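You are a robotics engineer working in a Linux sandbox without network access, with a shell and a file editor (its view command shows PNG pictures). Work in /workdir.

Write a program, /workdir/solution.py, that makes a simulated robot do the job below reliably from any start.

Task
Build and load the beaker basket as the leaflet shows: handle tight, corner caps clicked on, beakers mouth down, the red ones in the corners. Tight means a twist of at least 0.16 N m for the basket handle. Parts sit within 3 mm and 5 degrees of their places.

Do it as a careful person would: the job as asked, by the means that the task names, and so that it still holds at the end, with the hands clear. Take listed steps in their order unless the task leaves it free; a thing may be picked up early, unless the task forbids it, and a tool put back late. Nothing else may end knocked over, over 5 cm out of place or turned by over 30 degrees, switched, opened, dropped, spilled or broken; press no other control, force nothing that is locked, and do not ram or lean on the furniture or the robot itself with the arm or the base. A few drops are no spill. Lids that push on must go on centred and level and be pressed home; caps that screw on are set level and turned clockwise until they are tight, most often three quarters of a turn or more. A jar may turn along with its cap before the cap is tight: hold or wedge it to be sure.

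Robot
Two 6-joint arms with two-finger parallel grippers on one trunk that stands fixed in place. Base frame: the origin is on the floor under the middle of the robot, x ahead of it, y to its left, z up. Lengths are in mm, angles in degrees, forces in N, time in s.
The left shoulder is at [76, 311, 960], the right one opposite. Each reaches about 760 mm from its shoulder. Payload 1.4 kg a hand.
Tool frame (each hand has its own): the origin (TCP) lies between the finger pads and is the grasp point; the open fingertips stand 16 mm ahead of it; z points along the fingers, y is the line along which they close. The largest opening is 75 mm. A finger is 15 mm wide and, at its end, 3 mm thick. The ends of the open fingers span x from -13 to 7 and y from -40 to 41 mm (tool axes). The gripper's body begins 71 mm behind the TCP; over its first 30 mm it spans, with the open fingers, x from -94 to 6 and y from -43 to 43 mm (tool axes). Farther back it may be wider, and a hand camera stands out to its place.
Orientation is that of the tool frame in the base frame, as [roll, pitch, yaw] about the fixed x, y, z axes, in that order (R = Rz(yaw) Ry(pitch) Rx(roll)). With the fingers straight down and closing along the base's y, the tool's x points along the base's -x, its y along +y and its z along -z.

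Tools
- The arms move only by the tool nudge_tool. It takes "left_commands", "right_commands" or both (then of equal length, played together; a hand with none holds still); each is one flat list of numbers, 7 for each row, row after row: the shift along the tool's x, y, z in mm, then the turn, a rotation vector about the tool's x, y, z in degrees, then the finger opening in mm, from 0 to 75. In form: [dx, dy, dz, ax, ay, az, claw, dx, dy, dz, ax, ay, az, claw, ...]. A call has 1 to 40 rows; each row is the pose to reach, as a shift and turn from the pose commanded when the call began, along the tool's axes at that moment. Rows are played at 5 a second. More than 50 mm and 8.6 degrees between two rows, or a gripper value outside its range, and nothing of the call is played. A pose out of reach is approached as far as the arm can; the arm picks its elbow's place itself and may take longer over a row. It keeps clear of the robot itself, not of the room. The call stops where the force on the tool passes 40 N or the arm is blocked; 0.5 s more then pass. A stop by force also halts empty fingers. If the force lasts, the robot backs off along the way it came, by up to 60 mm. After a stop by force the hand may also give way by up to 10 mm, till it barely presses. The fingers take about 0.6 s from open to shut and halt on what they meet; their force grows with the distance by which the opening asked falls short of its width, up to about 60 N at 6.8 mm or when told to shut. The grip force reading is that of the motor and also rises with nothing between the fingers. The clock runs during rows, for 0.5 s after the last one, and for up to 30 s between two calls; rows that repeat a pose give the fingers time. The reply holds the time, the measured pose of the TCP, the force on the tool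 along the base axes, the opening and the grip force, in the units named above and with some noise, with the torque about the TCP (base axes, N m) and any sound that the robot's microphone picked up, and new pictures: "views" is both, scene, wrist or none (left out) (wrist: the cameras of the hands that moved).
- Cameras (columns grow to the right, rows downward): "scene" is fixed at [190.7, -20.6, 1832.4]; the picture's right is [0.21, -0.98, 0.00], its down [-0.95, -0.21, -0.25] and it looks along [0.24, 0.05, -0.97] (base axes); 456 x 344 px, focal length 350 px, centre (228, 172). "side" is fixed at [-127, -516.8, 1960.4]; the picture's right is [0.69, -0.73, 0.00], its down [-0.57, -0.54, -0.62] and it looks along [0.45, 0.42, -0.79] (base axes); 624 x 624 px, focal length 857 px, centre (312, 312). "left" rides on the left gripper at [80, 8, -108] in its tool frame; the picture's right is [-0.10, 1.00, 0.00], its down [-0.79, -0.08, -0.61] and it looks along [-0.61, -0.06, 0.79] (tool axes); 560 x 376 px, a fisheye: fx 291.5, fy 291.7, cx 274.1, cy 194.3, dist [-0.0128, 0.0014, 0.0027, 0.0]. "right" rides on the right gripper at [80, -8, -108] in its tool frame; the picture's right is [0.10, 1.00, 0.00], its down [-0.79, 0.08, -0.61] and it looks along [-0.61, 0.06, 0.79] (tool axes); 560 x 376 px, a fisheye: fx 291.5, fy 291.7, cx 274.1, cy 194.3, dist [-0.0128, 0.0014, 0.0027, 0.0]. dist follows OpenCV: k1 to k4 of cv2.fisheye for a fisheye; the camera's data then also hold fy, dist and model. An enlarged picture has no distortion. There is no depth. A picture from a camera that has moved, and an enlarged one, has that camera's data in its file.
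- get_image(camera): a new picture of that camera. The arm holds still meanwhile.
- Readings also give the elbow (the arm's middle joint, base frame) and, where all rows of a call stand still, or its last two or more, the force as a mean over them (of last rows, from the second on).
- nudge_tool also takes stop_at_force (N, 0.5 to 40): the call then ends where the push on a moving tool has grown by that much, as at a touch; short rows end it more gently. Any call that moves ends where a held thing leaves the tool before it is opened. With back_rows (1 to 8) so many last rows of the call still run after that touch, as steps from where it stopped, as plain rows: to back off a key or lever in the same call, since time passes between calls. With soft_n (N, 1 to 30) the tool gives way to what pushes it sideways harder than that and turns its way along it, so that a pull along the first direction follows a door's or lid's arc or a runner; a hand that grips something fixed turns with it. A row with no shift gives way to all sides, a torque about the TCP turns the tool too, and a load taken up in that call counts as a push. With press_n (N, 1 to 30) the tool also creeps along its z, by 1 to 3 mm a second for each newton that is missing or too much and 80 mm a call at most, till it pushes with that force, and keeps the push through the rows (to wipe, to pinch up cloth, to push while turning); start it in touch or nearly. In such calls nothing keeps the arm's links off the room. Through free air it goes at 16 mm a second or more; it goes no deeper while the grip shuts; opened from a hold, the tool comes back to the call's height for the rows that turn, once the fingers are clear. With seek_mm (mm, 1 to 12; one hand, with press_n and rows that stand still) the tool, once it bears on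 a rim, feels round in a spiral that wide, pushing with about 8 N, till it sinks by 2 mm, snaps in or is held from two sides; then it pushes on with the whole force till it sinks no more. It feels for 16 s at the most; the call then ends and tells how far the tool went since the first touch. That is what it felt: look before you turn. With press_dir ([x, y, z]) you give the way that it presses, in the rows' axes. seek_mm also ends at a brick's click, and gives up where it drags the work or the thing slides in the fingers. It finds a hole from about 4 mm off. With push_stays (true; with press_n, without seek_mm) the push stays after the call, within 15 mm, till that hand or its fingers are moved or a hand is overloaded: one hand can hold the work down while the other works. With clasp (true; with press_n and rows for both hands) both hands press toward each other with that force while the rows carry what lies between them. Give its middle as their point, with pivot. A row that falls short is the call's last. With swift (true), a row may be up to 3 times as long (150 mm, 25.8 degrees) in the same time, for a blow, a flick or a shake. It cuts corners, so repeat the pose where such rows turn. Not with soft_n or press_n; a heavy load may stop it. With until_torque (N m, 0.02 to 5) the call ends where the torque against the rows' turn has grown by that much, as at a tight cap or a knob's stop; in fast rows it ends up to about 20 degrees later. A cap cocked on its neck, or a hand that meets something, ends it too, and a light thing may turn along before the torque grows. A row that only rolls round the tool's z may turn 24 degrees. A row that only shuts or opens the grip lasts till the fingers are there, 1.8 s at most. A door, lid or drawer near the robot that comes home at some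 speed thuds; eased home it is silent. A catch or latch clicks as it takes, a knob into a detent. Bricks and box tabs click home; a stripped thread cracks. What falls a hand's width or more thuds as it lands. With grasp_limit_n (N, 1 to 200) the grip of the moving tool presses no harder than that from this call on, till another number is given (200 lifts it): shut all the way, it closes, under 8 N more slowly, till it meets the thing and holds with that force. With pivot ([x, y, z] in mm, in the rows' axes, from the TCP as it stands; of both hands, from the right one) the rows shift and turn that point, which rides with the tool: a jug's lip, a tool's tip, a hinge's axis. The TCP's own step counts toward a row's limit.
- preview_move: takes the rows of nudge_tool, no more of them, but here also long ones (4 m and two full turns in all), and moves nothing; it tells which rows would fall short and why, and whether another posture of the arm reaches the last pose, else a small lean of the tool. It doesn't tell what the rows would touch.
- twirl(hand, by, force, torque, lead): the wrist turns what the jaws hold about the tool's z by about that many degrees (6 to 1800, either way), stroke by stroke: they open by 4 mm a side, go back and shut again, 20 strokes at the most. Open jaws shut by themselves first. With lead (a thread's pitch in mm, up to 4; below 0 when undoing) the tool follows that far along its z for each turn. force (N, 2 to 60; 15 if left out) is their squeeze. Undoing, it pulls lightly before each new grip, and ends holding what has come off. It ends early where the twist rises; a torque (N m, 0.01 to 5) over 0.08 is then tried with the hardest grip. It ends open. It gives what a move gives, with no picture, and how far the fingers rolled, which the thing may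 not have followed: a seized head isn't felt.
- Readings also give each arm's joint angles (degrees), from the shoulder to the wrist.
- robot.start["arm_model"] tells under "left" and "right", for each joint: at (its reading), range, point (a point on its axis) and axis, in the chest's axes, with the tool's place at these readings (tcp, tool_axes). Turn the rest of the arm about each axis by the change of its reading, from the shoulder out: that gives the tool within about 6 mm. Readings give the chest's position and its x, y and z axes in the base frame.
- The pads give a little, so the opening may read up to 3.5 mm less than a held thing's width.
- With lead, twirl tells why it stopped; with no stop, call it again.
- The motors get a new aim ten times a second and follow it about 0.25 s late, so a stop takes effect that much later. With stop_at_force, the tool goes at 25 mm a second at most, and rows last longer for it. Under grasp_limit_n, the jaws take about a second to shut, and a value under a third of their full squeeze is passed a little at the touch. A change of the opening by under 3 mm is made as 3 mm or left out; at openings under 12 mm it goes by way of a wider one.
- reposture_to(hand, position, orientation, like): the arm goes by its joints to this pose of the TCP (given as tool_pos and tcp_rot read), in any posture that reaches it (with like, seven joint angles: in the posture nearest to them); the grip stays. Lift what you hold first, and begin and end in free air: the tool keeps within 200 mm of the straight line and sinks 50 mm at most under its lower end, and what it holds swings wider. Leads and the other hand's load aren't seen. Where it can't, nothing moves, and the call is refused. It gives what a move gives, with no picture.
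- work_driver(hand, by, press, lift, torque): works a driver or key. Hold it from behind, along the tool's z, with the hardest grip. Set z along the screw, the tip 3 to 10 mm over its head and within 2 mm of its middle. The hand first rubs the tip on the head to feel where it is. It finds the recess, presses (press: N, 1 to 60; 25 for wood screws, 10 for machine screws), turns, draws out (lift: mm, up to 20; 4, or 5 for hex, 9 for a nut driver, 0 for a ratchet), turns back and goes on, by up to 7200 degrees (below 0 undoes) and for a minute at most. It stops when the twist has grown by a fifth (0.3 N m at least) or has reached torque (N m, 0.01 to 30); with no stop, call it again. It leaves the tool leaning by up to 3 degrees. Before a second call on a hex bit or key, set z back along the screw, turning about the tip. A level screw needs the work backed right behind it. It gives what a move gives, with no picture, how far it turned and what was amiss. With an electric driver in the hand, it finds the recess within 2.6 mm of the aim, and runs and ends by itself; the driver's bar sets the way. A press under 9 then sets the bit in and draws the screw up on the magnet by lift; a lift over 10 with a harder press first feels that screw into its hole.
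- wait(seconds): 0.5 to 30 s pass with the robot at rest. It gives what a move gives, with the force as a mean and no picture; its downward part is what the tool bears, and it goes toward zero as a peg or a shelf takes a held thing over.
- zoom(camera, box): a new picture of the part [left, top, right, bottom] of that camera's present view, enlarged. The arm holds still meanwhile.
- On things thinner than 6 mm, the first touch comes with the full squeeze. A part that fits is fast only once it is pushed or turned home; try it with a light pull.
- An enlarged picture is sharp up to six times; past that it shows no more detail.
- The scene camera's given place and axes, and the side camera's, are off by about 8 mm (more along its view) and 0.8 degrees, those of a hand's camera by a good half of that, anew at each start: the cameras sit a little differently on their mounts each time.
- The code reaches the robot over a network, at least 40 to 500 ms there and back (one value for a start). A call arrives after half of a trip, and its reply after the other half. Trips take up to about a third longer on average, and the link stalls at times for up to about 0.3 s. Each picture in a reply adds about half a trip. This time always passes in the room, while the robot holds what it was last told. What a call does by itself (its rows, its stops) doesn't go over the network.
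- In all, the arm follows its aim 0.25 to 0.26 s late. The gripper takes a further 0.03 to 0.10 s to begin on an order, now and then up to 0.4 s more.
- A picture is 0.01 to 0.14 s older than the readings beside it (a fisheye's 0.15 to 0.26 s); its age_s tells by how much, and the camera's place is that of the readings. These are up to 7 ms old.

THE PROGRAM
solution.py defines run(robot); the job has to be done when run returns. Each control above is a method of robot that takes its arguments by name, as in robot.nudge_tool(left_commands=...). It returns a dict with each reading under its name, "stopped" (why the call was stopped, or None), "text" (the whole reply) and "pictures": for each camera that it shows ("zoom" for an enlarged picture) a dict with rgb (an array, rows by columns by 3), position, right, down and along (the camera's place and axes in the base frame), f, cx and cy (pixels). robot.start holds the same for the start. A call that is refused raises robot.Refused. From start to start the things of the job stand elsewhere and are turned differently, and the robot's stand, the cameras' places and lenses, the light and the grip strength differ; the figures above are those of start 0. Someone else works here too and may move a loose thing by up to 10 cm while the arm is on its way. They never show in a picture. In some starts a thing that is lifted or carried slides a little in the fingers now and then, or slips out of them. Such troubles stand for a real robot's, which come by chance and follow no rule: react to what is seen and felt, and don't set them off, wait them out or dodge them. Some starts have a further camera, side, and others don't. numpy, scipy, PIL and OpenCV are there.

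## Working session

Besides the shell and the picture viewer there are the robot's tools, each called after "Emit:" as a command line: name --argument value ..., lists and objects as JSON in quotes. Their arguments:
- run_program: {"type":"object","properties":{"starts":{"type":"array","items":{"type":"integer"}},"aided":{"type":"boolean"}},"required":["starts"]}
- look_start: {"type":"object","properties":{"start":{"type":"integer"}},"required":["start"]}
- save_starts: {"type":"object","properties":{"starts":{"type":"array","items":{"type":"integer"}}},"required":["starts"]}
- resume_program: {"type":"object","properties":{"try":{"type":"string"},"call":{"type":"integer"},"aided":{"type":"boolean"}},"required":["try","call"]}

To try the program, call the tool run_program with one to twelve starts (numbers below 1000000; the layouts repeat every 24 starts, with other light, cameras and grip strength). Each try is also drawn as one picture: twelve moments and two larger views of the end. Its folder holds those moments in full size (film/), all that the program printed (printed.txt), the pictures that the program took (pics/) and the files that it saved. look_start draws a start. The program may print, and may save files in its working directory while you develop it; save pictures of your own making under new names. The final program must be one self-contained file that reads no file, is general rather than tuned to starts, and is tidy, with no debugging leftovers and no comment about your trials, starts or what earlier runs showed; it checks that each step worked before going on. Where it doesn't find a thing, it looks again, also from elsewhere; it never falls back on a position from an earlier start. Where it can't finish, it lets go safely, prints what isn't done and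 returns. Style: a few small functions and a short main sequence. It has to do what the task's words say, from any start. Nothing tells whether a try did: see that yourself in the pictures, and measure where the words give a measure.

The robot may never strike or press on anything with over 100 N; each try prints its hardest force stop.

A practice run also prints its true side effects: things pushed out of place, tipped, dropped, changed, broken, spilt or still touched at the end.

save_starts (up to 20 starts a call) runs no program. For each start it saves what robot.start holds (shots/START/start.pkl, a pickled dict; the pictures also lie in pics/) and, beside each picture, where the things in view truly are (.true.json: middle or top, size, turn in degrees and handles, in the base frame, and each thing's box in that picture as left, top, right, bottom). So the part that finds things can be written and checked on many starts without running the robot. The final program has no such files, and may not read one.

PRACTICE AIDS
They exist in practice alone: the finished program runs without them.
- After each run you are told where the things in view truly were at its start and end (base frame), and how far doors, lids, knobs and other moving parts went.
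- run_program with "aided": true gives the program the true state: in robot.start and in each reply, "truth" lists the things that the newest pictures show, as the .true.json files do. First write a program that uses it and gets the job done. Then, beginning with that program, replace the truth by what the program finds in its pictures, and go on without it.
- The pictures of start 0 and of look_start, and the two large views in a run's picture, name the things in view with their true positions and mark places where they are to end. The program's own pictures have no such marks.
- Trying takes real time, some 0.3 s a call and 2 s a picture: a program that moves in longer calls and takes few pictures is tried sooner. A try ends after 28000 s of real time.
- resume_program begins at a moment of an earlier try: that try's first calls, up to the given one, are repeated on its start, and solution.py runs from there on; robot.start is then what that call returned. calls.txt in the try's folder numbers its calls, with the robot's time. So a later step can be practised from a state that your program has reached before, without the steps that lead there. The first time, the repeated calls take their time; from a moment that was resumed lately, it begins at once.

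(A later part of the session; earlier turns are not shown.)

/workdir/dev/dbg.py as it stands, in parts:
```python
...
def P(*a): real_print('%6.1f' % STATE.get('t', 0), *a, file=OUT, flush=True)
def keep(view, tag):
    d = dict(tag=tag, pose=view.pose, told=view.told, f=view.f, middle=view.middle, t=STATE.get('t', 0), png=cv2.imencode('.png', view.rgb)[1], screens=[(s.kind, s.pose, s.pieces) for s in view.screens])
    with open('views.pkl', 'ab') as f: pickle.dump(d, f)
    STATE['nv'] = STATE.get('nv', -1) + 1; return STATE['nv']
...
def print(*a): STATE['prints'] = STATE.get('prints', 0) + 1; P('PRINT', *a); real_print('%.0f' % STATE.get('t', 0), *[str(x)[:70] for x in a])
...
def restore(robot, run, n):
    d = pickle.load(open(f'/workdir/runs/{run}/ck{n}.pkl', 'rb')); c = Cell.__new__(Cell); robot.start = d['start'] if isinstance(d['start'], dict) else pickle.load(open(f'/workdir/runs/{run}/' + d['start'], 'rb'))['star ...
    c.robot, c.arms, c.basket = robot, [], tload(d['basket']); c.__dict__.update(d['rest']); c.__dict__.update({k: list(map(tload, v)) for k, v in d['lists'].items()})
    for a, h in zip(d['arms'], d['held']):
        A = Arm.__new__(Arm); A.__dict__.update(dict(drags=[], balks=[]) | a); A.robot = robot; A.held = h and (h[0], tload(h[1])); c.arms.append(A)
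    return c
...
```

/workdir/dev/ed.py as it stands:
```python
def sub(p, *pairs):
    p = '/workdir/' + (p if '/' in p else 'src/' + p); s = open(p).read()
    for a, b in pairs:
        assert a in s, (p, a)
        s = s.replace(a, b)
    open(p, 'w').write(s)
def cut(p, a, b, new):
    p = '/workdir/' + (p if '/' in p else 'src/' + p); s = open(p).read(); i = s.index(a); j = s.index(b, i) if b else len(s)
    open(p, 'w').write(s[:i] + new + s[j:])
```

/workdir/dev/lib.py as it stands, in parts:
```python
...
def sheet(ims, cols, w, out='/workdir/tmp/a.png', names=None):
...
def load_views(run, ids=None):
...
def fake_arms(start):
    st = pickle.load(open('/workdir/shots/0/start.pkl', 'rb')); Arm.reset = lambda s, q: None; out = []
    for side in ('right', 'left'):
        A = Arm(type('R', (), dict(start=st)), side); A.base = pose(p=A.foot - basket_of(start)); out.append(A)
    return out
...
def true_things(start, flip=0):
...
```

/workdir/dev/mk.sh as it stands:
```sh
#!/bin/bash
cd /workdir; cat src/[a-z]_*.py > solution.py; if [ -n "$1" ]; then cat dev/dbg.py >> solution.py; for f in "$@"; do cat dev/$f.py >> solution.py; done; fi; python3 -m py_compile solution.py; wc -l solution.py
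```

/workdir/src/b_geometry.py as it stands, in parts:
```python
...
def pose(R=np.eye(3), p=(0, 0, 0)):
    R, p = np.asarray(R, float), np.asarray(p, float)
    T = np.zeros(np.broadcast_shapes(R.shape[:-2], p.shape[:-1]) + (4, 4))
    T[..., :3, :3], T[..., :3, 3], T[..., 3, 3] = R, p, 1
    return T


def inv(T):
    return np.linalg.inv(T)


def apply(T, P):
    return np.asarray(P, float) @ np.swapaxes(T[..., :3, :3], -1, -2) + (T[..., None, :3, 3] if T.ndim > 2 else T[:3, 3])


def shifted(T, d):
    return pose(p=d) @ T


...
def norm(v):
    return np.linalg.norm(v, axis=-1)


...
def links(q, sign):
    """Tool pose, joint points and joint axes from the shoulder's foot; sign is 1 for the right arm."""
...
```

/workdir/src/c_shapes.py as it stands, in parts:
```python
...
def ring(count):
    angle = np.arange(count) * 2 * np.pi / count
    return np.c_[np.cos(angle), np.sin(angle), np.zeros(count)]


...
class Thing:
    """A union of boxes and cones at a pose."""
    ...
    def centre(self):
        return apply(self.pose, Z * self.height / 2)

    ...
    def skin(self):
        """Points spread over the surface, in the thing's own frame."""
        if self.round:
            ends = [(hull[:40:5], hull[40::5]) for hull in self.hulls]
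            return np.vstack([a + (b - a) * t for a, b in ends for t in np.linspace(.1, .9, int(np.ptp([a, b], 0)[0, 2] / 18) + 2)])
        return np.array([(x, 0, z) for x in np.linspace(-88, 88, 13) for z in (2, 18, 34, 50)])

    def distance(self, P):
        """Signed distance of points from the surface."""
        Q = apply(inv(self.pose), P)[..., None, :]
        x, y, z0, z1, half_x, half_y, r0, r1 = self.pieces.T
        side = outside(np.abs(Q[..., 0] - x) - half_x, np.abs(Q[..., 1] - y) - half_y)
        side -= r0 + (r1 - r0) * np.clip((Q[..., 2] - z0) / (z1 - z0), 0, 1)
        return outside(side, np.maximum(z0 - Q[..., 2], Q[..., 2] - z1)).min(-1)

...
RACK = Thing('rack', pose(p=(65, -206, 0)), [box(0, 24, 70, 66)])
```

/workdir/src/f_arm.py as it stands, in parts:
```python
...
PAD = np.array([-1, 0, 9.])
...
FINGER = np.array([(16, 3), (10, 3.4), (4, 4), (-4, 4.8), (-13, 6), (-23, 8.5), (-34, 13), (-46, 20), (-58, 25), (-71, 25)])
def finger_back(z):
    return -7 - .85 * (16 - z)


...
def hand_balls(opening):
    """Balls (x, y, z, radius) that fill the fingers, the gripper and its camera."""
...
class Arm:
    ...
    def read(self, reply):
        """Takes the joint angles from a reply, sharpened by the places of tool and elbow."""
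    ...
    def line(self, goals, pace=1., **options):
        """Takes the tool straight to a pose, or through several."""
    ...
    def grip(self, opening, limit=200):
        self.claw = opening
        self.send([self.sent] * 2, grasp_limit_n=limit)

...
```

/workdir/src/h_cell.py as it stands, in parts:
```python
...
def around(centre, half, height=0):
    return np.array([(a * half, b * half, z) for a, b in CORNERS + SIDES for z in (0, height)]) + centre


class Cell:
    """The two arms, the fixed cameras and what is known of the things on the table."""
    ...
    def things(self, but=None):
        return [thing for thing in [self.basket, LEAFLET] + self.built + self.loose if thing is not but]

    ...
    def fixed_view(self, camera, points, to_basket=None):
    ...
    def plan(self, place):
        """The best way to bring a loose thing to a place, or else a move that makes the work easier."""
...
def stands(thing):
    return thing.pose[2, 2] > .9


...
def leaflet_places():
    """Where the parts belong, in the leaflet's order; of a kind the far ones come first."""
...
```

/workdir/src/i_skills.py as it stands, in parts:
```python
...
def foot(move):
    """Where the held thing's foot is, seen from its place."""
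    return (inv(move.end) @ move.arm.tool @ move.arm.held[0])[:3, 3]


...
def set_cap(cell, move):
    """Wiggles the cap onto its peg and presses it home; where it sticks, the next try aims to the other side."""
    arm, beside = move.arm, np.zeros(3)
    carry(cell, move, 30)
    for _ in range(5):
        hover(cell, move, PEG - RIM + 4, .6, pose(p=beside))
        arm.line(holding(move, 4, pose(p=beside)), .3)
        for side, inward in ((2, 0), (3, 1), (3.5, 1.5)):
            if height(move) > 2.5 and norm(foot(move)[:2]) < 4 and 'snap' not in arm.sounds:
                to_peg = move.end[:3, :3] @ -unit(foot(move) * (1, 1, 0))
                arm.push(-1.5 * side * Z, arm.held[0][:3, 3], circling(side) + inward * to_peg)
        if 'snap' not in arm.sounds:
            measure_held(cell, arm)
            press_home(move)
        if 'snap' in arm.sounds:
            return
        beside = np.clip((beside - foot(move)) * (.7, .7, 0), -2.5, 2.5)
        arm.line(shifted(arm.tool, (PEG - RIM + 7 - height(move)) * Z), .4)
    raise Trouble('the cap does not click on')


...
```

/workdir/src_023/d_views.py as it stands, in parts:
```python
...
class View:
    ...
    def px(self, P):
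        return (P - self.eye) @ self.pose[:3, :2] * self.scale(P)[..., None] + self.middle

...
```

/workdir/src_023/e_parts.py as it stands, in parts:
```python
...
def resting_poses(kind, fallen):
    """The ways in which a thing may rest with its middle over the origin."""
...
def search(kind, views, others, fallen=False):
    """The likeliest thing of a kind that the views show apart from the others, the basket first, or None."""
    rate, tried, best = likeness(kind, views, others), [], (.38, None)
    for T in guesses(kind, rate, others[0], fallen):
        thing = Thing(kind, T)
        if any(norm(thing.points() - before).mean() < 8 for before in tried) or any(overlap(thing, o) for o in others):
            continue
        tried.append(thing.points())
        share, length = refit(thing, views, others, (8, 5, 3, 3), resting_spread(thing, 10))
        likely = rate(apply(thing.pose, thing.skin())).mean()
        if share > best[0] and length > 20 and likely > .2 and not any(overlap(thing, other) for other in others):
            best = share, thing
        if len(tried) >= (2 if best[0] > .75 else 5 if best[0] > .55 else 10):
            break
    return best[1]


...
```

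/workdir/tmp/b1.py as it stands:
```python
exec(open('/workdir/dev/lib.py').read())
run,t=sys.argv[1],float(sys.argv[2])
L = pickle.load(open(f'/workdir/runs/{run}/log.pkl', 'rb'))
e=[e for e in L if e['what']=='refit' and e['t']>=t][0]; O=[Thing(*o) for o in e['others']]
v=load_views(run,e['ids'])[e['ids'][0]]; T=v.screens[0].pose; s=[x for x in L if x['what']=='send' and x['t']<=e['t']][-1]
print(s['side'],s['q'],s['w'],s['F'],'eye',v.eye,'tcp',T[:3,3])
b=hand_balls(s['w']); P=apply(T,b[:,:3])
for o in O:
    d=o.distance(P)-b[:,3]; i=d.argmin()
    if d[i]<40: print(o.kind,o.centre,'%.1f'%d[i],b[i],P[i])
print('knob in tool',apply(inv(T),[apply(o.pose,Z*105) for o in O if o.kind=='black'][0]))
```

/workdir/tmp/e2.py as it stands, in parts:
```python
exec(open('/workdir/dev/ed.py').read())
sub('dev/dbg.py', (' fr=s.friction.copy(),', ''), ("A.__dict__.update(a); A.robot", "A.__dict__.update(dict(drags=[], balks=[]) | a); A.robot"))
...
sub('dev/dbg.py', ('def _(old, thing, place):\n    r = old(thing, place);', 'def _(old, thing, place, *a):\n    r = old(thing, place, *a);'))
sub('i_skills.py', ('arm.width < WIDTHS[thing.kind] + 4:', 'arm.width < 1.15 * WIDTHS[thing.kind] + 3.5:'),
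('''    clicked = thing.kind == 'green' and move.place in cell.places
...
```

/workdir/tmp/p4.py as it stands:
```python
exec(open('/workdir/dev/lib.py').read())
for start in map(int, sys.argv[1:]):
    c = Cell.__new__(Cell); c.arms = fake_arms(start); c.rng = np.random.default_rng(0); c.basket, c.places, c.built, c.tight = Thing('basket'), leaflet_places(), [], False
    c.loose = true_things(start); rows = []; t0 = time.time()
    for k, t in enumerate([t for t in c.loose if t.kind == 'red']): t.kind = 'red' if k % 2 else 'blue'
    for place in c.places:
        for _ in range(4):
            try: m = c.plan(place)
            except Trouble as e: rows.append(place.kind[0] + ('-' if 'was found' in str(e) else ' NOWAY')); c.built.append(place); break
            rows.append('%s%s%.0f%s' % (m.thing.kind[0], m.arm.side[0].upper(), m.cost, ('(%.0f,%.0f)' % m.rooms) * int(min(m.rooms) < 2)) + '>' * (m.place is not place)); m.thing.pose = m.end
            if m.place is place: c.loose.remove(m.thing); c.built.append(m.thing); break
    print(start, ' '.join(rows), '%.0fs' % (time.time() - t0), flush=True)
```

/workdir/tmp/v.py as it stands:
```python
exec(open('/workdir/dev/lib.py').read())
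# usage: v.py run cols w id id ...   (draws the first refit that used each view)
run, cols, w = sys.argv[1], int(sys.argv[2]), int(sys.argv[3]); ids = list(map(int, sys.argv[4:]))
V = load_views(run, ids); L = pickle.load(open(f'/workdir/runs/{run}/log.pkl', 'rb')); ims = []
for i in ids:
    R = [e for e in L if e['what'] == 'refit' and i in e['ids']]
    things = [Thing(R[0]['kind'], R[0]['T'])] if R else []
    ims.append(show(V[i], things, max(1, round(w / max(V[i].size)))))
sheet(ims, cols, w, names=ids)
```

```bash
cd /workdir && cat > tmp/e3.py <<'EOF'
exec(open('/workdir/dev/ed.py').read())
sub('i_skills.py', ('''        if 'snap' in arm.sounds:
            return
        beside''', '''        if 'snap' in arm.sounds or norm(foot(move)) < 3:
            return
        beside'''), ('''    """Wiggles the cap onto its peg and presses it home; where it sticks, the next try aims to the other side."""''',
'''    """Wiggles the cap onto its peg and presses it home; where it sticks, the next try aims to the other side.

    One that is down on its peg without a click is let go, to be gripped anew.
    """'''))
sub('e_parts.py', ('[], (.38, None)', '[], (.38 if fallen else .55, None)'))
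EOF
python3 tmp/e3.py; (python3 tmp/p4.py 0 1 2 3 4 5 6 7 8 9 10 11 > tmp/p4a.txt 2>&1 &  python3 tmp/p4.py 12 13 14 15 16 17 18 19 20 21 22 23 > tmp/p4b.txt 2>&1; wait); cat tmp/p4a.txt tmp/p4b.txt
```

```text
0 yR4 yR3 tR7 tR3 bL9 gR5 gL4 gR3 gL3 rL5 bL5 rL4 bR5 bL4 rL4 bL5 rL4 31s
1 yR4 yR3 tR7 tR3 bR5 gR5 gL4 gR3 gR4 rL5 bL5 rL4 bR5 bL4 rL5 bL4 rL5 28s
2 yR3 yR2 tR5 tR3 bR5 gR5 gL5 gR3 gL3 rR5 bL7(13,2) rL4 bL6 bL5 rL4 bL5 rL4 31s
3 yR2 yR4 tR3 tR2 bL7 gR4 gL4 gR3 gL4 rR5 bR4 rL4 bR4 bL4 rL4 bL4 rL5 43s
4 yR4 yR3 tR7 tR3 bL9 gR5 gL4 gR4 gR9 rR5 bL5 rL4 bL5 bL4 rL4 bL4 rL5 47s
5 yR2 yR2 tR4 tR3 bR10> bR5 gR4 gL6 gR3 gR8(1,5) rR5 bR5 rL5 bR4 bL4 rL5 bL4 rL5 41s
6 gL12> yR5 yR3 tR7 tR3 bR6 gR5 gL4 gR3 gL3 rR5 bL5 rL4 bL5 bL4 rL4 bL4 rL7 44s
7 yR4 yR6 tR7 tR3 bR25(2,25)> bR5 gR5 gL4 gR3 gL3 rL5 bL5 rL4 bR5 bL4 rL4 bL5 rL5 41s
8 yR3 yR2 tR4 tR3 bR9 gR4 gL4 gR3 gR4 rL4 bL4 rL4 bL4 bL4 rL4 bL4 rL4 31s
9 yR4 yR3 tR7 tR3 bR4 gR5 gL4 gR3 gR5 rR5 bL5 rL4 bL5 bL4 rL4 bL5 rL4 34s
10 gR13> yR4 yR3 tR7 tR3 bL9 gR5 gL4 gR4 gL3 rR5 bL5 rL4 bL5 bL4 rL4 bL4 rL5 44s
11 yR3 yR2 tR5 tR3 bR6 gR5 gL5 gR3 gR4 rR4 bL7(13,2) rL5 bR5 bL4 rL4 bL4 rL5 29s
12 yR2 yR2 tR4 tR3 bR10> bR4 gR4 gL5 gR3 gL3 rR4 bR5 rL5 bL9 bL5 rL4 bL5 rL4 45s
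13 gR11> gR13> yR3 yR5 tR4 tR3 bL12> bL5 gR4 gL6 gR3 gR5 rR4 bR6 rL5 bR5 bL5 rL4 bL6 rL4 76s
14 yR3 yR6(2,24) tR5 tR3 bR5 gR5 gL5 gR3 gR4 rR4 bL7(13,2) rL4 bL6 bL4 rL4 bL5 rL5 31s
15 yR2 yR2 tR3 tR2 bR6 gR4 gL4 gR3 gR6 rR5 bR4 rL4 bR4 bL4 rL4 bL4 rL4 51s
16 yR4 yR5 tR7 tR3 bR10> bR5 gR5 gL4 gR3 gL7 rL5 bL5 rL4 bR5 bL4 rL4 bL5 rL8 57s
17 gL12> yR4 yR6 tR7 tR3 bR5 gR5 gL4 gR3 gL3 rR5 bL5 rL4 bL5 bL4 rL4 bL5 rL5 40s
18 yR2 yR2 tR3 tR3 bR9 gR4 gL5 gR3 gR4 rR4 bR4 rR4 bR4 bL4 rL5 bL4 rL6 32s
19 yR2 yR5 tR4 tR3 bR4 gR4 gL5 gR3 gR6 rR4 bR5 rL5 bR5 bL5 rL4 bL5 rL4 42s
20 yR3 yR2 tR5 tR3 bR5 gR5 gL5 gR3 gR4 rR4 bL7(13,2) rL4 bR6 bL5 rL4 bL5 rL4 37s
21 yR3 yR3 tR4 tR3 bR4 gR4 gL4 gR3 gR4 rR4 bL4 rL4 bL4 bL4 rL4 bL4 rL4 41s
22 yR3 yR2 tR5 tR3 bR10> bR5 gR5 gL5 gR3 gL7 rL6 bR6 rL4 bR5 bL4 rL5 bL4 rL5 54s
23 yR2 yR2 tR3 tR3 bL9 gR3 gR5 gR3 gR6 rR4 bR4 rR4 bR5 bL4 rL5 bL4 rL5 54s
```

```bash
cd /workdir && cat > tmp/p5.py <<'EOF'
exec(open('/workdir/dev/lib.py').read())
kind=sys.argv[1]
for start in map(int, sys.argv[2:]):
    rng=np.random.default_rng(start)
    c = Cell.__new__(Cell); c.arms = fake_arms(start); c.rng = np.random.default_rng(0); c.basket, c.places, c.tight = Thing('basket'), leaflet_places(), True
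    n=5 if kind=='green' else 9
    c.built=[Thing(p.kind,p.pose) for p in c.places[:n]]
    T=true_things(start); c.loose=[t for t in T if t.kind==kind]; rng.shuffle(c.loose); c.loose=c.loose[:rng.integers(1,len(c.loose)+1)]
    for t in c.loose[1:]: t.kind='blue' if kind=='red' else 'teal'
    if kind=='green': c.loose+=[t for t in T if t.kind=='red']
    th=c.loose[0]; p0=th.centre*(1,1,0); ways=list(resting_poses(kind,True)); way=2 if rng.random()<.15 else 1
    while True:
        th.pose=shifted(rng.permutation(ways[way])[0],p0+ring(36)[rng.integers(36)]*rng.uniform(10,100))
        if min(o.distance(apply(th.pose,th.skin())).min() for o in c.things(th)+[RACK])>2 and th.centre[0]>-175: break
    place=[p for p in c.places if p.kind==kind][rng.integers(4)]
    rows=['at %s yaw %4.0f %s:'%(th.centre.round()[:2],np.degrees(np.arctan2(th.pose[1,2],th.pose[0,2])),'UP' if way==2 else '')]; t0=time.time()
    for _ in range(5):
        try: m = c.plan(place)
        except Trouble as e: rows.append(' NOWAY'); break
        rows.append('%s%.0f t%.0f%s' % (m.arm.side[0].upper(), m.cost, np.degrees(np.arctan2(m.grip[0, 2], -m.grip[2, 2])), ('(%.0f,%.0f)' % m.rooms) * int(min(m.rooms) < 2)) + (' >%s%s'%(m.place.centre[:2].round(),'up' if stands(m.place) else 'ly')) * (m.place is not place)); m.thing.pose = m.end
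        if m.place is place: break
    print(start, ' '.join(rows), '%.0fs' % (time.time() - t0), flush=True)
EOF
(python3 tmp/p5.py red $(seq 0 19) > tmp/p4a.txt 2>&1 &  python3 tmp/p5.py red $(seq 20 39) > tmp/p4b.txt 2>&1; wait); cat tmp/p4a.txt tmp/p4b.txt
```

```text
0 at [ 59. 270.] yaw  -30 : L16 t110 >[-91. 184.]ly L7 t50 8s
1 at [-53. 166.] yaw -120 : R11 t-55 >[-135. -228.]up R4 t10 28s
2 at [115. 152.] yaw  -80 : L19 t120 >[-46. 241.]ly L7 t60 6s
3 at [-35. 176.] yaw -170 : R10 t-45 1s
4 at [-65. 239.] yaw  -50 : L13 t70 >[-91. 184.]ly L7 t45 9s
5 at [-96. 233.] yaw -140 : R12 t-65 >[ -82. -183.]up R5 t35 18s
6 at [ 89. 212.] yaw  -60 : L18 t120 >[ -59. -160.]ly R8 t65 9s
7 at [-20. 344.] yaw  100 : L7 t55 1s
8 at [ -5. 316.] yaw  -60 : L20 t100(2,23) >[-141. -193.]ly R7 t70 12s
9 at [ 41. 329.] yaw -150 : L12 t-55 >[-20. 248.]up L5 t40 16s
10 at [ 58. 345.] yaw  -90 UP: L19 t150 >[ -95. -231.]ly R8 t70 8s
11 at [220. 246.] yaw   40 : L24 t140 >[-51. 162.]ly L9 t50 5s
12 at [-83. 215.] yaw   30 : R17 t130 >[-141. -193.]ly R8 t70 10s
13 at [126. 277.] yaw  -90 : L16 t-70 >[-81. 185.]up L4 t15 14s
14 at [ 38. 148.] yaw  110 : L15 t-65 >[-106.  256.]up L4 t25 15s
15 at [  7. 300.] yaw  120 : L8 t50 1s
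16 at [-159.  249.] yaw  -90 UP: L18 t130 >[-117.  244.]ly L7 t70 11s
17 at [ 91. 342.] yaw  140 : L11 t-45 >[-106.  256.]up L4 t25 12s
18 at [-57. 268.] yaw  140 : L11 t-45 1s
19 at [ 87. 280.] yaw  120 : L11 t-50 >[-142.  203.]up R4 t25 10s
20 at [122. 185.] yaw  -90 UP: L18 t-130 >[-46. 241.]ly L7 t60 7s
21 at [142. 104.] yaw -160 : L13 t-65(2,25) >[-106.  256.]up L4 t10 15s
22 at [103. 251.] yaw   80 : L13 t70 20s
23 at [ 41. 320.] yaw -140 : L8 t50 1s
24 at [-37. 121.] yaw  -90 UP: L20 t130 >[ -83. -241.]ly R7 t55 12s
25 at [-108.  228.] yaw  -90 UP: L18 t130 >[-117.  244.]ly L7 t70 11s
26 at [-53. 145.] yaw  -20 : R21 t110(2,25) >[ -69. -231.]ly R7 t45 9s
27 at [ -2. 320.] yaw -160 : L11 t-55 >[-81. 185.]up R4 t20 16s
28 at [-15. 162.] yaw   10 : L16 t100 >[-91. 184.]ly L7 t50 10s
29 at [ 84. 140.] yaw  -90 UP: R21 t-130(4,2) >[ -69. -231.]ly R7 t50 7s
30 at [ 43. 222.] yaw   20 : L17 t120 >[-129. -174.]ly R7 t60 8s
31 at [-33. 168.] yaw -110 : L11 t-65 >[-20. 248.]up L4 t20 21s
32 at [ 83. 172.] yaw -150 : L11 t-65 >[-20. 248.]up L4 t30 14s
33 at [ 49. 186.] yaw -120 : L13 t-65 >[-142.  203.]up L3 t0 19s
34 at [-50. 140.] yaw -150 : L15 t-65(1,16) >[-127.  163.]up R5 t35 15s
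35 at [173. 271.] yaw  -90 UP: L19 t-130 >[-60. 249.]ly L8 t60 6s
36 at [-64. 195.] yaw -110 : R12 t-55 >[ -64. -202.]up R5 t35 18s
37 at [173. 316.] yaw   60 : L20 t-100 >[-149.  215.]ly L7 t50 7s
38 at [-129.  192.] yaw  160 : L12 t-55 >[-136.  210.]up L5 t30 15s
39 at [-124.  192.] yaw  -90 : R10 t-60 >[-135. -228.]up R3 t0 21s
```

```bash
cd /workdir && (python3 tmp/p5.py green $(seq 0 9) > tmp/p4a.txt 2>&1 &  python3 tmp/p5.py green $(seq 10 19) > tmp/p4b.txt 2>&1; wait); cat tmp/p4a.txt tmp/p4b.txt; grep -v -E "learn|stops so far" runs/023_start35/out.txt | awk '$1>325 && $1<375' | cut -c1-200; python3 tmp/b1.py 023_start35 340
```

```text
0 at [-112. -162.] yaw  -90 UP: R17 t-130 >[-164. -173.]ly R7 t70 12s
1 at [-121. -178.] yaw   50 : R15 t90 >[-143. -252.]ly R6 t70 11s
2 at [-114. -244.] yaw  -10 : R6 t70 0s
3 at [-143. -187.] yaw -130 : R16 t-100 >[-121. -258.]ly R7 t70 11s
4 at [128.  -6.] yaw  -90 UP:  NOWAY 6s
5 at [  13. -305.] yaw   60 : R16 t100 >[-164. -173.]ly R7 t70 20s
6 at [-173.  136.] yaw -140 : L9 t70 1s
7 at [-89. 119.] yaw   40 : L18 t90 >[-153.  -96.]ly L8 t70 9s
8 at [ -80. -255.] yaw -110 : R13 t70 16s
9 at [ 175. -347.] yaw  -60 : R19 t130 >[-143. -252.]ly R7 t70 10s
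10 at [-112. -292.] yaw   90 : R15 t50 >[ -93. -182.]up L4 t30 13s
11 at [-161. -214.] yaw   10 : R6 t70 0s
12 at [-159. -212.] yaw   70 : R15 t90 >[-141. -193.]ly R6 t70 18s
13 at [ 170. -303.] yaw  -90 :  NOWAY 5s
14 at [-155. -156.] yaw -140 : R14 t-40 >[-163.  -41.]up L3 t5 28s
15 at [-163.  -69.] yaw   90 : R7 t70 1s
16 at [-163.  -40.] yaw  -90 UP: L17 t140 >[-147. -233.]ly R7 t70 10s
17 at [-160. -103.] yaw   20 : R15 t100 >[-143. -252.]ly R6 t70 17s
18 at [-149.  -76.] yaw  -90 UP: R19 t140 >[ -70. -221.]ly R9 t70 10s
19 at [121.   1.] yaw  -90 UP:  NOWAY 6s
 325.6   line [-31.29  -0.16   6.82] err [-0.29 -0.16  0.83  0.03  0.23 -0.11]
 328.2   push [-0. -0. -8.] [-31.29  -0.16   6.82] -> [-31.03  -0.53   6.76] F 
 328.2   refit teal [81, 82, 83] 0.84 211 at [-31.56  -0.96  32.84] moved [-0.15 -0.16  0.22 -0.24  0.02  0.03]
 328.2   refit teal [81, 82, 83] 0.84 210 at [-31.54  -1.06  32.9 ] moved [-0.13 -0.26  0.28 -0.3  -0.01  0.05]
 330.9   grip (14.6,) 14.3 0.1
 333.1   line [-31.87  -0.45  90.51] err [-0.28  0.07 -2.14 -0.2   0.21 -0.02]
 333.1   refit teal [84, 85, 86] 0.86 288 at [-31.51  -1.18  33.09] moved [ 0.05 -0.22  1.09  0.1   0.16 -0.02]
 333.1   SITS teal [-0.51 -1.18  1.09] tilt 0.4
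 333.1   TRUE divider [-32.  -1.  32.] yaw 90.0 tilt 0
 333.1 CHECKPOINT 205 4
 333.1 PLAN black [ 0.  0. 10.]  right from [ -97.93 -215.82   14.96] tilt 70 cost 8.1 at [ 0.  0. 95.] rooms [ 5.36 25.  ] open 44.0 q [ 23.  65.  60.  73. 103. -16.] [ 39.  34. 123. -44. 109.   5.]
 340.6   refit black [87, 88, 89] 0.77 259 at [ -96.89 -216.81   15.39] moved [ 1.04 -0.99  0.42 -1.28  1.74 -0.18]
 344.9   line [ -63.35 -189.78   39.03] err [ 0.52  0.28 -0.34 -0.   -0.17 -0.16]
 344.9   align 1 calls [  1.26  -3.75 -21.76] -> [-0.51 -0.29  0.34  0.    0.17  0.16]
 346.9   line [ -63.4  -190.45   29.08] err [ 0.52 -0.43 13.72  0.19  0.24  0.34]
 348.7   line [ -63.57 -189.85   29.11] err [ 0.32  0.19 13.75  0.11  0.13  0.43]
 348.7 PRINT Setback: something is in the way of the hand
 350.7   line [ -62.83 -189.61   60.55] err [ 0.74  0.24 -1.26  0.02  0.06  0.04]
right [ 22.81  60.29  58.13  78.81 102.69 -16.7 ] 44.1 [-1.3  -0.9   0.1  -0.01  0.    0.  ] eye [-105.71 -205.37  203.9 ] tcp [ -64.53 -184.36   69.95]
teal [-31.51  -1.18  33.09] 36.0 [-49.7   32.05 -47.5   10.  ] [ -39.45 -117.81   96.33]Traceback (most recent call last):
  File "/workdir/tmp/b1.py", line 11, in <module>
    print('knob in tool',apply(inv(T),[apply(o.pose,Z*105) for o in O if o.kind=='black'][0]))
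                                      ~~~~~~~~~~~~~~~~~~~~~~~~~~~~~~~~~~~~~~~~~~~~~~~~~~~^^^
IndexError: list index out of range
```

```bash
cd /workdir && python3 tmp/v.py 023_start35 3 560 87 88 89; grep -v -E "learn|stops so far" runs/023_start35/out.txt | awk '$1>350 && $1<420' | cut -c1-420 | head -20; grep -m1 "seek False" runs/023_start35/out.txt
```

```text
 350.7   line [ -62.83 -189.61   60.55] err [ 0.74  0.24 -1.26  0.02  0.06  0.04]
 376.8   refit black [90, 91, 92, 93, 94, 95] 0.24 531 at [ 0.4  -0.55 62.25] moved [ 0.4  -0.55 -0.26  0.27  0.05 -0.03]
 376.8 seek False [96, 97, 98, 99, 100, 101] [('red', -48, 169, 38), ('red', -150, 138, 38), ('red', 53, 270, 37), ('red', 129, 246, 37), ('blu', -120, 286, 38), ('blu', -23, 294, 37), ('blu', 32, 167, 37), ('blu', 136, 170, 37), ('gre', -178, -195, 10), ('gre', -161, 56, 10), ('gre', -177, -294, 10), ('gre', -187, -38, 9), ('bla', -98, -216, 15)]
 376.8 CHECKPOINT 228 4
 376.8 PLAN black [ 0.  0. 10.]  right from [ -97.76 -215.77   15.03] tilt 70 cost 8.2 at [ 0.  0. 95.] rooms [ 5.34 25.  ] open 44.0 q [ 23.  65.  60.  73. 103. -16.] [ 39.  34. 123. -44. 109.   5.]
 387.1   refit black [102, 103, 104] 0.93 253 at [ -97.24 -215.68   15.48] moved [0.52 0.1  0.45 0.15 0.15 0.02]
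 391.1   line [ -65.1  -189.33   39.81] err [-0.76 -0.5  -1.23 -0.13  0.35 -0.12]
 391.1   align 1 calls [  0.99   0.07 -20.54] -> [ 0.75  0.5   1.24  0.13 -0.35  0.12]
 393.1   line [ -66.12 -189.51   26.13] err [-1.69 -0.68  9.1  -0.09  0.54 -0.03]
 394.8   line [ -66.09 -189.48   26.32] err [-1.68 -0.65  9.29 -0.04  0.46 -0.04]
 396.6   line [ -66.   -189.94   26.21] err [-1.57 -1.11  9.18 -0.05  0.53 -0.13]
 398.4   line [ -66.11 -189.28   26.25] err [-1.7  -0.45  9.22 -0.05  0.47 -0.  ]
 400.1   line [ -65.9  -189.99   26.16] err [-1.48 -1.16  9.13 -0.03  0.53 -0.15]
 401.9   line [ -66.09 -189.34   26.19] err [-1.68 -0.51  9.16 -0.03  0.47 -0.03]
 403.6   line [ -66.03 -189.55   26.2 ] err [-1.61 -0.72  9.17 -0.05  0.46 -0.04]
 405.4   line [ -65.83 -189.84   26.08] err [-1.41 -1.01  9.05 -0.01  0.51 -0.03]
 407.2   line [ -66.12 -189.25   26.23] err [-1.71 -0.42  9.2  -0.05  0.46  0.01]
 409.0   line [ -66.05 -189.41   26.23] err [-1.63 -0.58  9.2  -0.05  0.48  0.1 ]
 409.0   align 9 calls [ 1.78  0.69 -9.08] -> [ 1.71  0.58 -9.19  0.05 -0.48 -0.1 ]
 410.8   grip (0, 45) 30.0 39.2
 123.0 seek False [6, 7, 8, 9, 10, 11] [('red', -48, 169, 38), ('red', -150, 138, 38), ('red', 53, 270, 37), ('red', 129, 246, 37), ('blu', -120, 286, 37), ('blu', -23, 294, 37), ('blu', 31, 167, 37), ('blu', 136, 170, 37), ('yel', 65, -136, 28), ('yel', 83, -173, 33), ('tea', 68, -261, 30), ('tea', 66, -224, 31), ('gre', -179, -195, 10), ('gre', -178, -294, 10), ('gre', -161, 56, 10), ('gre', -187, -38, 9), ('bla', -98, -216, 15)]
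```

View /workdir/tmp/a.png

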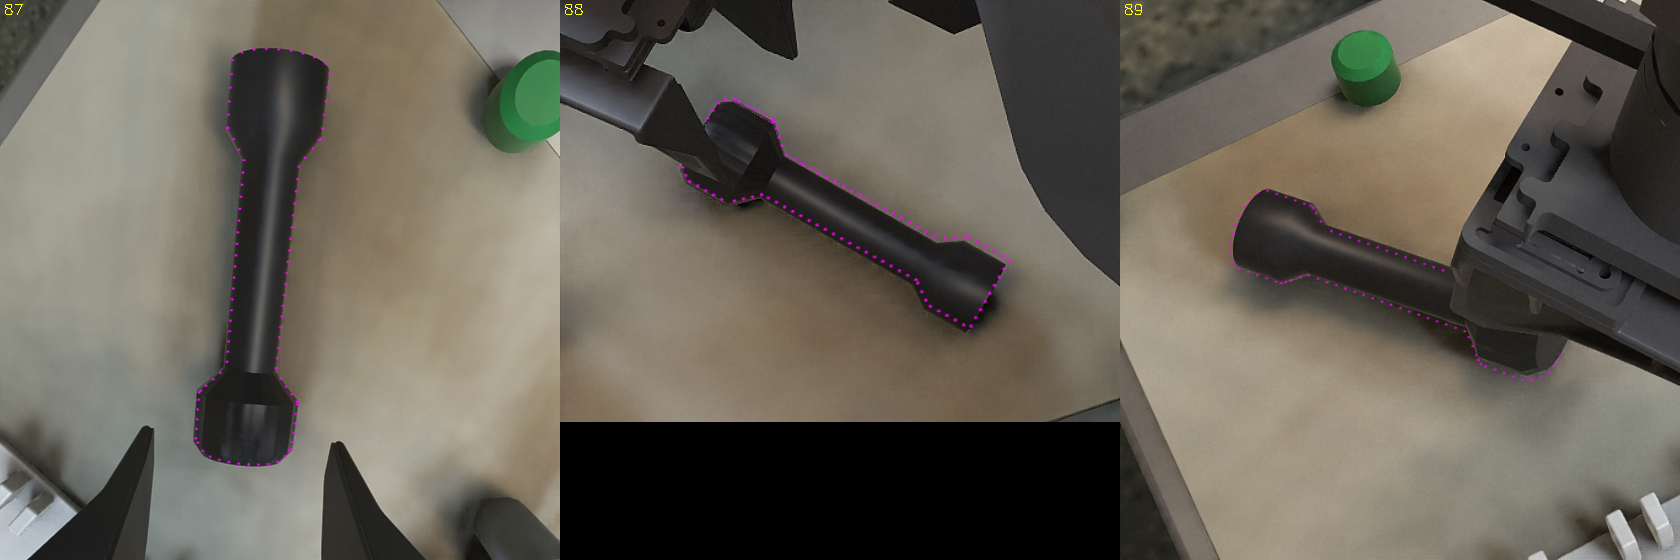

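```bash
cd /workdir && cat > tmp/b2.py <<'EOF'
exec(open('/workdir/dev/lib.py').read())
L = pickle.load(open('/workdir/runs/023_start35/log.pkl', 'rb'))
for t0,t1 in ((340,347),(387,395)):
    e=[e for e in L if e['what']=='refit' and e['t']>=t0][0]; O=[Thing(*o) for o in e['others']]
    v=load_views('023_start35',e['ids'])[e['ids'][0]]; T0=v.screens[0].pose
    s0=[x for x in L if x['what']=='send' and x['t']<=e['t']][-1]; s=[x for x in L if x['what']=='send' and x['t']<=t1][-1]
    T=T0@inv(links(s0['q'],1)[0])@links(s['q'],1)[0]
    print('q',s['q'],'cmd-q',s['c'][-2]-s['q'],s['c'][-1]-s['q'],'F',s['F'],'pad',apply(T,PAD))
    G=np.mgrid[-94:7:2,-43:44:2,-101:-70:3].reshape(3,-1).T; P=apply(T,G)
    for o in O:
        d=o.distance(P); i=d.argmin()
        if d[i]<40: print(o.kind,o.centre,'%.1f'%d[i],G[i],P[i])
    b=hand_balls(s['w']); P=apply(T,b[:,:3])
    for o in O+[RACK]:
        d=o.distance(P)-b[:,3]; i=d.argmin()
        if d[i]<40: print('balls',o.kind,o.centre,'%.1f'%d[i],b[i],P[i])
EOF
python3 tmp/b2.py; grep -n "" runs/023_start35/calls.txt | sed -n '205,215p' | cut -c1-150
```

```text
q [ 22.64  66.97  53.99  79.11 103.77 -16.39] cmd-q [ 0.1   2.72  1.55 -2.94  0.13 -0.27] [ 0.1   1.26  0.72 -2.    0.13  0.53] F [-1.6  -1.    5.7   0.6  -0.36  0.05] pad [ -62.15 -189.44   29.51]
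basket [ 0.  0. 30.] 18.4 [-94  31 -71] [  3.49 -88.43  68.21]
teal [31.19 -1.14 32.7 ] 21.7 [-94  15 -71] [  13.56 -100.69   70.31]
teal [-31.51  -1.18  33.09] 17.2 [-70  43 -71] [-22.16 -92.7   74.82]
balls basket [ 0.  0. 30.] 12.0 [-57.4   34.55 -59.5   12.5 ] [ -28.5  -109.85   69.52]
balls teal [31.19 -1.14 32.7 ] 24.5 [-79.  11. -86.  17.] [   7.58 -107.47   89.91]
balls teal [-31.51  -1.18  33.09] 8.9 [-57.4   34.55 -59.5   12.5 ] [ -28.5  -109.85   69.52]
balls rack [  65. -206.   12.] 23.7 [-28.65 -25.05 -14.5    3.  ] [ -21.13 -185.75   45.25]
q [ 22.73  64.25  59.19  74.89 103.23 -16.31] cmd-q [ 0.05  2.34  1.1  -2.52  0.9   0.06] [ 0.05  0.92  0.23 -1.58  0.12  0.06] F [-0.7  -1.5   4.7   0.5  -0.26  0.04] pad [ -64.66 -188.37   26.28]
basket [ 0.  0. 30.] 18.7 [-94  31 -71] [  0.26 -88.31  68.51]
teal [31.19 -1.14 32.7 ] 24.2 [-94  13 -71] [  11.47 -102.19   70.93]
teal [-31.51  -1.18  33.09] 15.4 [-72  43 -71] [-24.05 -91.48  73.73]
balls basket [ 0.  0. 30.] 11.2 [-57.4   34.55 -59.5   12.5 ] [ -31.83 -109.63   68.58]
balls teal [31.19 -1.14 32.7 ] 26.8 [-79.  11. -86.  17.] [   3.7  -107.75   89.97]
balls teal [-31.51  -1.18  33.09] 8.2 [-57.4   34.55 -59.5   12.5 ] [ -31.83 -109.63   68.58]
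balls rack [  65. -206.   12.] 24.0 [-28.65 -25.05 -14.5    3.  ] [ -24.06 -185.12   43.17]
205:205 334.6 s get_image
206:206 340.6 s nudge_tool
207:207 340.9 s zoom
208:208 341.3 s zoom
209:209 341.7 s zoom
210:210 342.1 s zoom
211:211 342.5 s zoom
212:212 344.9 s nudge_tool
213:213 346.9 s nudge_tool
214:214 348.7 s nudge_tool
215:215 350.7 s nudge_tool
```

```bash
cd /workdir && cat > dev/x7.py <<'EOF'
def main(robot):
    st = robot.start
    c = restore(robot, '023_start35', 205)
    arm = c.arms[0]; arm.read(st)
    P(arm.q, apply(arm.tool, PAD))
    for cam in c.cameras:
        for half, mid in ((110, (-20, -150, 0)), (50, (0, -110, 30))):
            v = c.fixed_view(cam, around(np.array(mid, float), half, 70)); keep(v, 'x')
EOF
dev/mk.sh x7
```

```text
1798 solution.py
```

Emit:
resume_program --try "023_start35" --call 214 --aided true

```text
start 35: the program ran to its end; ended at 350 s after 4 calls; force stops 0; side effects: basket frame is still touched; picture: runs/026_start35/film.png
truly, at the start (base frame, mm): divider middle [560.0, -145.0, 768.0], turned 2.0 degrees; divider middle [578.0, -183.0, 772.0], turned 4.0 degrees; divider middle [560.0, -234.0, 772.0], turned 0.0 degrees; divider middle [560.0, -270.0, 772.0], turned 0.0 degrees; juice beaker middle [345.0, 128.0, 778.0], turned 88.0 degrees; juice beaker middle [375.0, 275.0, 778.0], turned 127.0 degrees; juice beaker middle [447.0, 159.0, 778.0], turned 84.0 degrees; juice beaker middle [471.0, 283.0, 778.0], turned 75.0 degrees; juice beaker middle [526.0, 157.0, 778.0], turned 92.0 degrees; juice beaker middle [548.0, 260.0, 778.0], turned 93.0 degrees; juice beaker middle [630.0, 159.0, 778.0], turned 108.0 degrees; juice beaker middle [624.0, 236.0, 778.0],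 turned 92.0 degrees; basket handle middle [397.0, -225.0, 757.0], turned -141.0 degrees; corner cap middle [316.0, -205.0, 751.0], turned -106.0 degrees; corner cap middle [334.0, 46.0, 751.0], turned -25.0 degrees; corner cap middle [309.0, -49.0, 751.0], turned 45.0 degrees
truly, at the end (base frame, mm): divider middle [495.0, -42.0, 774.0], turned 0.0 degrees; divider middle [495.0, 20.0, 774.0], turned 0.0 degrees; divider middle [526.0, -11.0, 774.0], turned 90.0 degrees; divider middle [463.0, -11.0, 774.0], turned 90.0 degrees; juice beaker middle [345.0, 128.0, 778.0], turned 88.0 degrees; juice beaker middle [375.0, 275.0, 778.0], turned 127.0 degrees; juice beaker middle [447.0, 159.0, 778.0], turned 84.0 degrees; juice beaker middle [471.0, 283.0, 778.0], turned 75.0 degrees; juice beaker middle [526.0, 157.0, 778.0], turned 92.0 degrees; juice beaker middle [548.0, 260.0, 778.0], turned 93.0 degrees; juice beaker middle [630.0, 159.0, 778.0], turned 108.0 degrees; juice beaker middle [624.0, 236.0, 778.0], turned 92.0 degrees; basket handle middle [397.0, -225.0, 757.0], turned -141.0 degrees; corner cap middle [316.0, -205.0, 751.0], turned -106.0 degrees; corner cap middle [334.0, 46.0, 751.0], turned -25.0 degrees; corner cap middle [309.0, -49.0, 751.0], turned 45.0 degrees
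```

```bash
cd /workdir && cat runs/026_start35/out.txt | cut -c1-200; python3 tmp/v.py 026_start35 2 760 0 1 2 3
```

```text
 348.7 [ 22.75  66.86  54.14  78.99 103.83 -16.31] [ -63.26 -190.06   29.38]
 348.7 cpu 0.78440227 MB 104 wall 483.1599175930023
```

View /workdir/tmp/a.png

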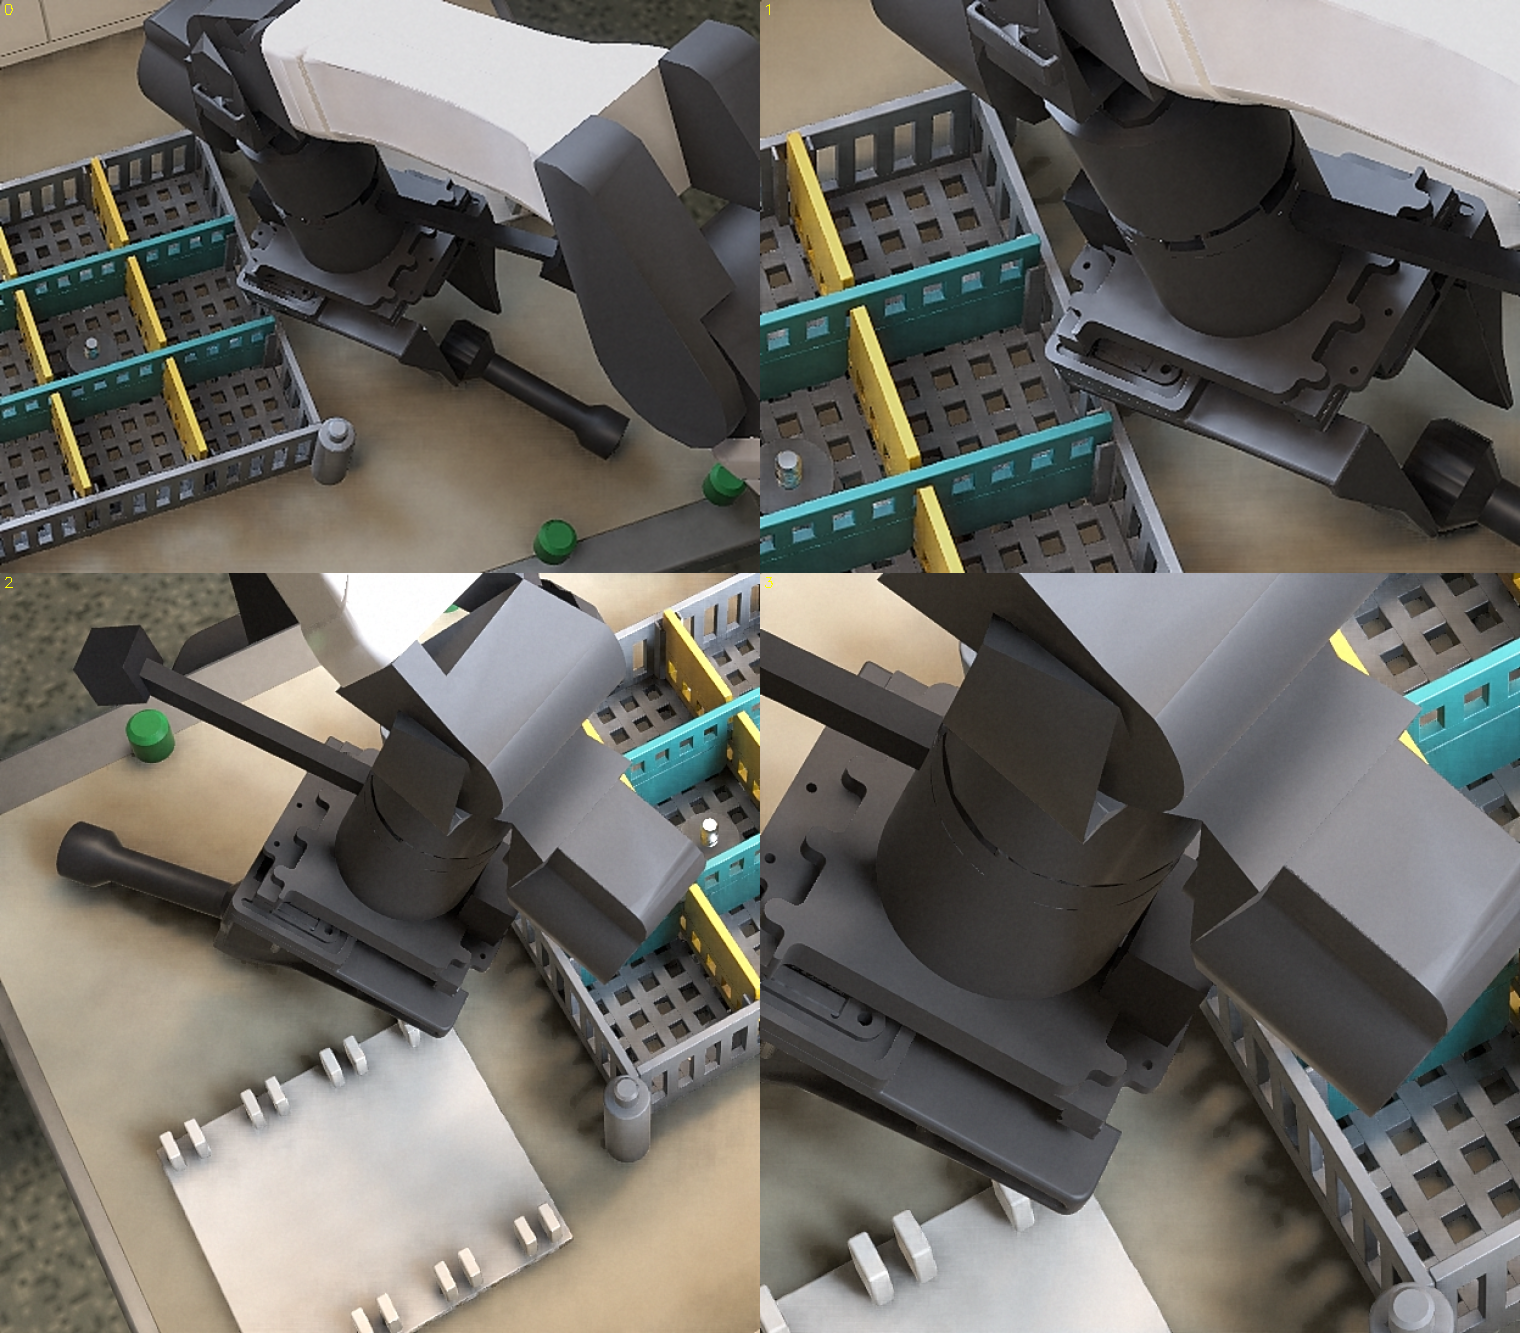

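```bash
cd /workdir && cat > tmp/b3.py <<'EOF'
exec(open('/workdir/dev/lib.py').read())
V=load_views('026_start35'); ims=[]
for i in (1,3):
    v=V[i]; h=v.screens[0]; T=h.pose; im=cv2.resize((255*(v.rgb[...,::-1]/255.)**.6).astype('u1'),None,fx=1.5,fy=1.5,interpolation=cv2.INTER_CUBIC)
    w=44.1
    def ln(a,b,col):
        u=((v.px(apply(T,[a,b]))+.5)*1.5).astype(int); cv2.line(im,tuple(u[0]),tuple(u[1]),col,1,cv2.LINE_AA)
    for s in (-1,1):
        F=[(z,s*(w/2+t)) for z,t in FINGER]
        for (z0,y0),(z1,y1) in zip(F,F[1:]):
            ln((6,y0,z0),(6,y1,z1),(0,255,0)); ln((finger_back(z0),y0,z0),(finger_back(z1),y1,z1),(0,0,255))
        for z,y in F[-3:]: ln((6,y,z),(finger_back(z),y,z),(0,255,255))
        for z in (-71,-101): ln((6,s*43,z),(-94,s*43,z),(255,0,255))
    for x in (6,-94):
        for z in (-71,-101): ln((x,43,z),(x,-43,z),(255,0,255))
    ims.append(im)
sheet(ims,2,840)
EOF
python3 tmp/b3.py
```

```text
(no output)
```

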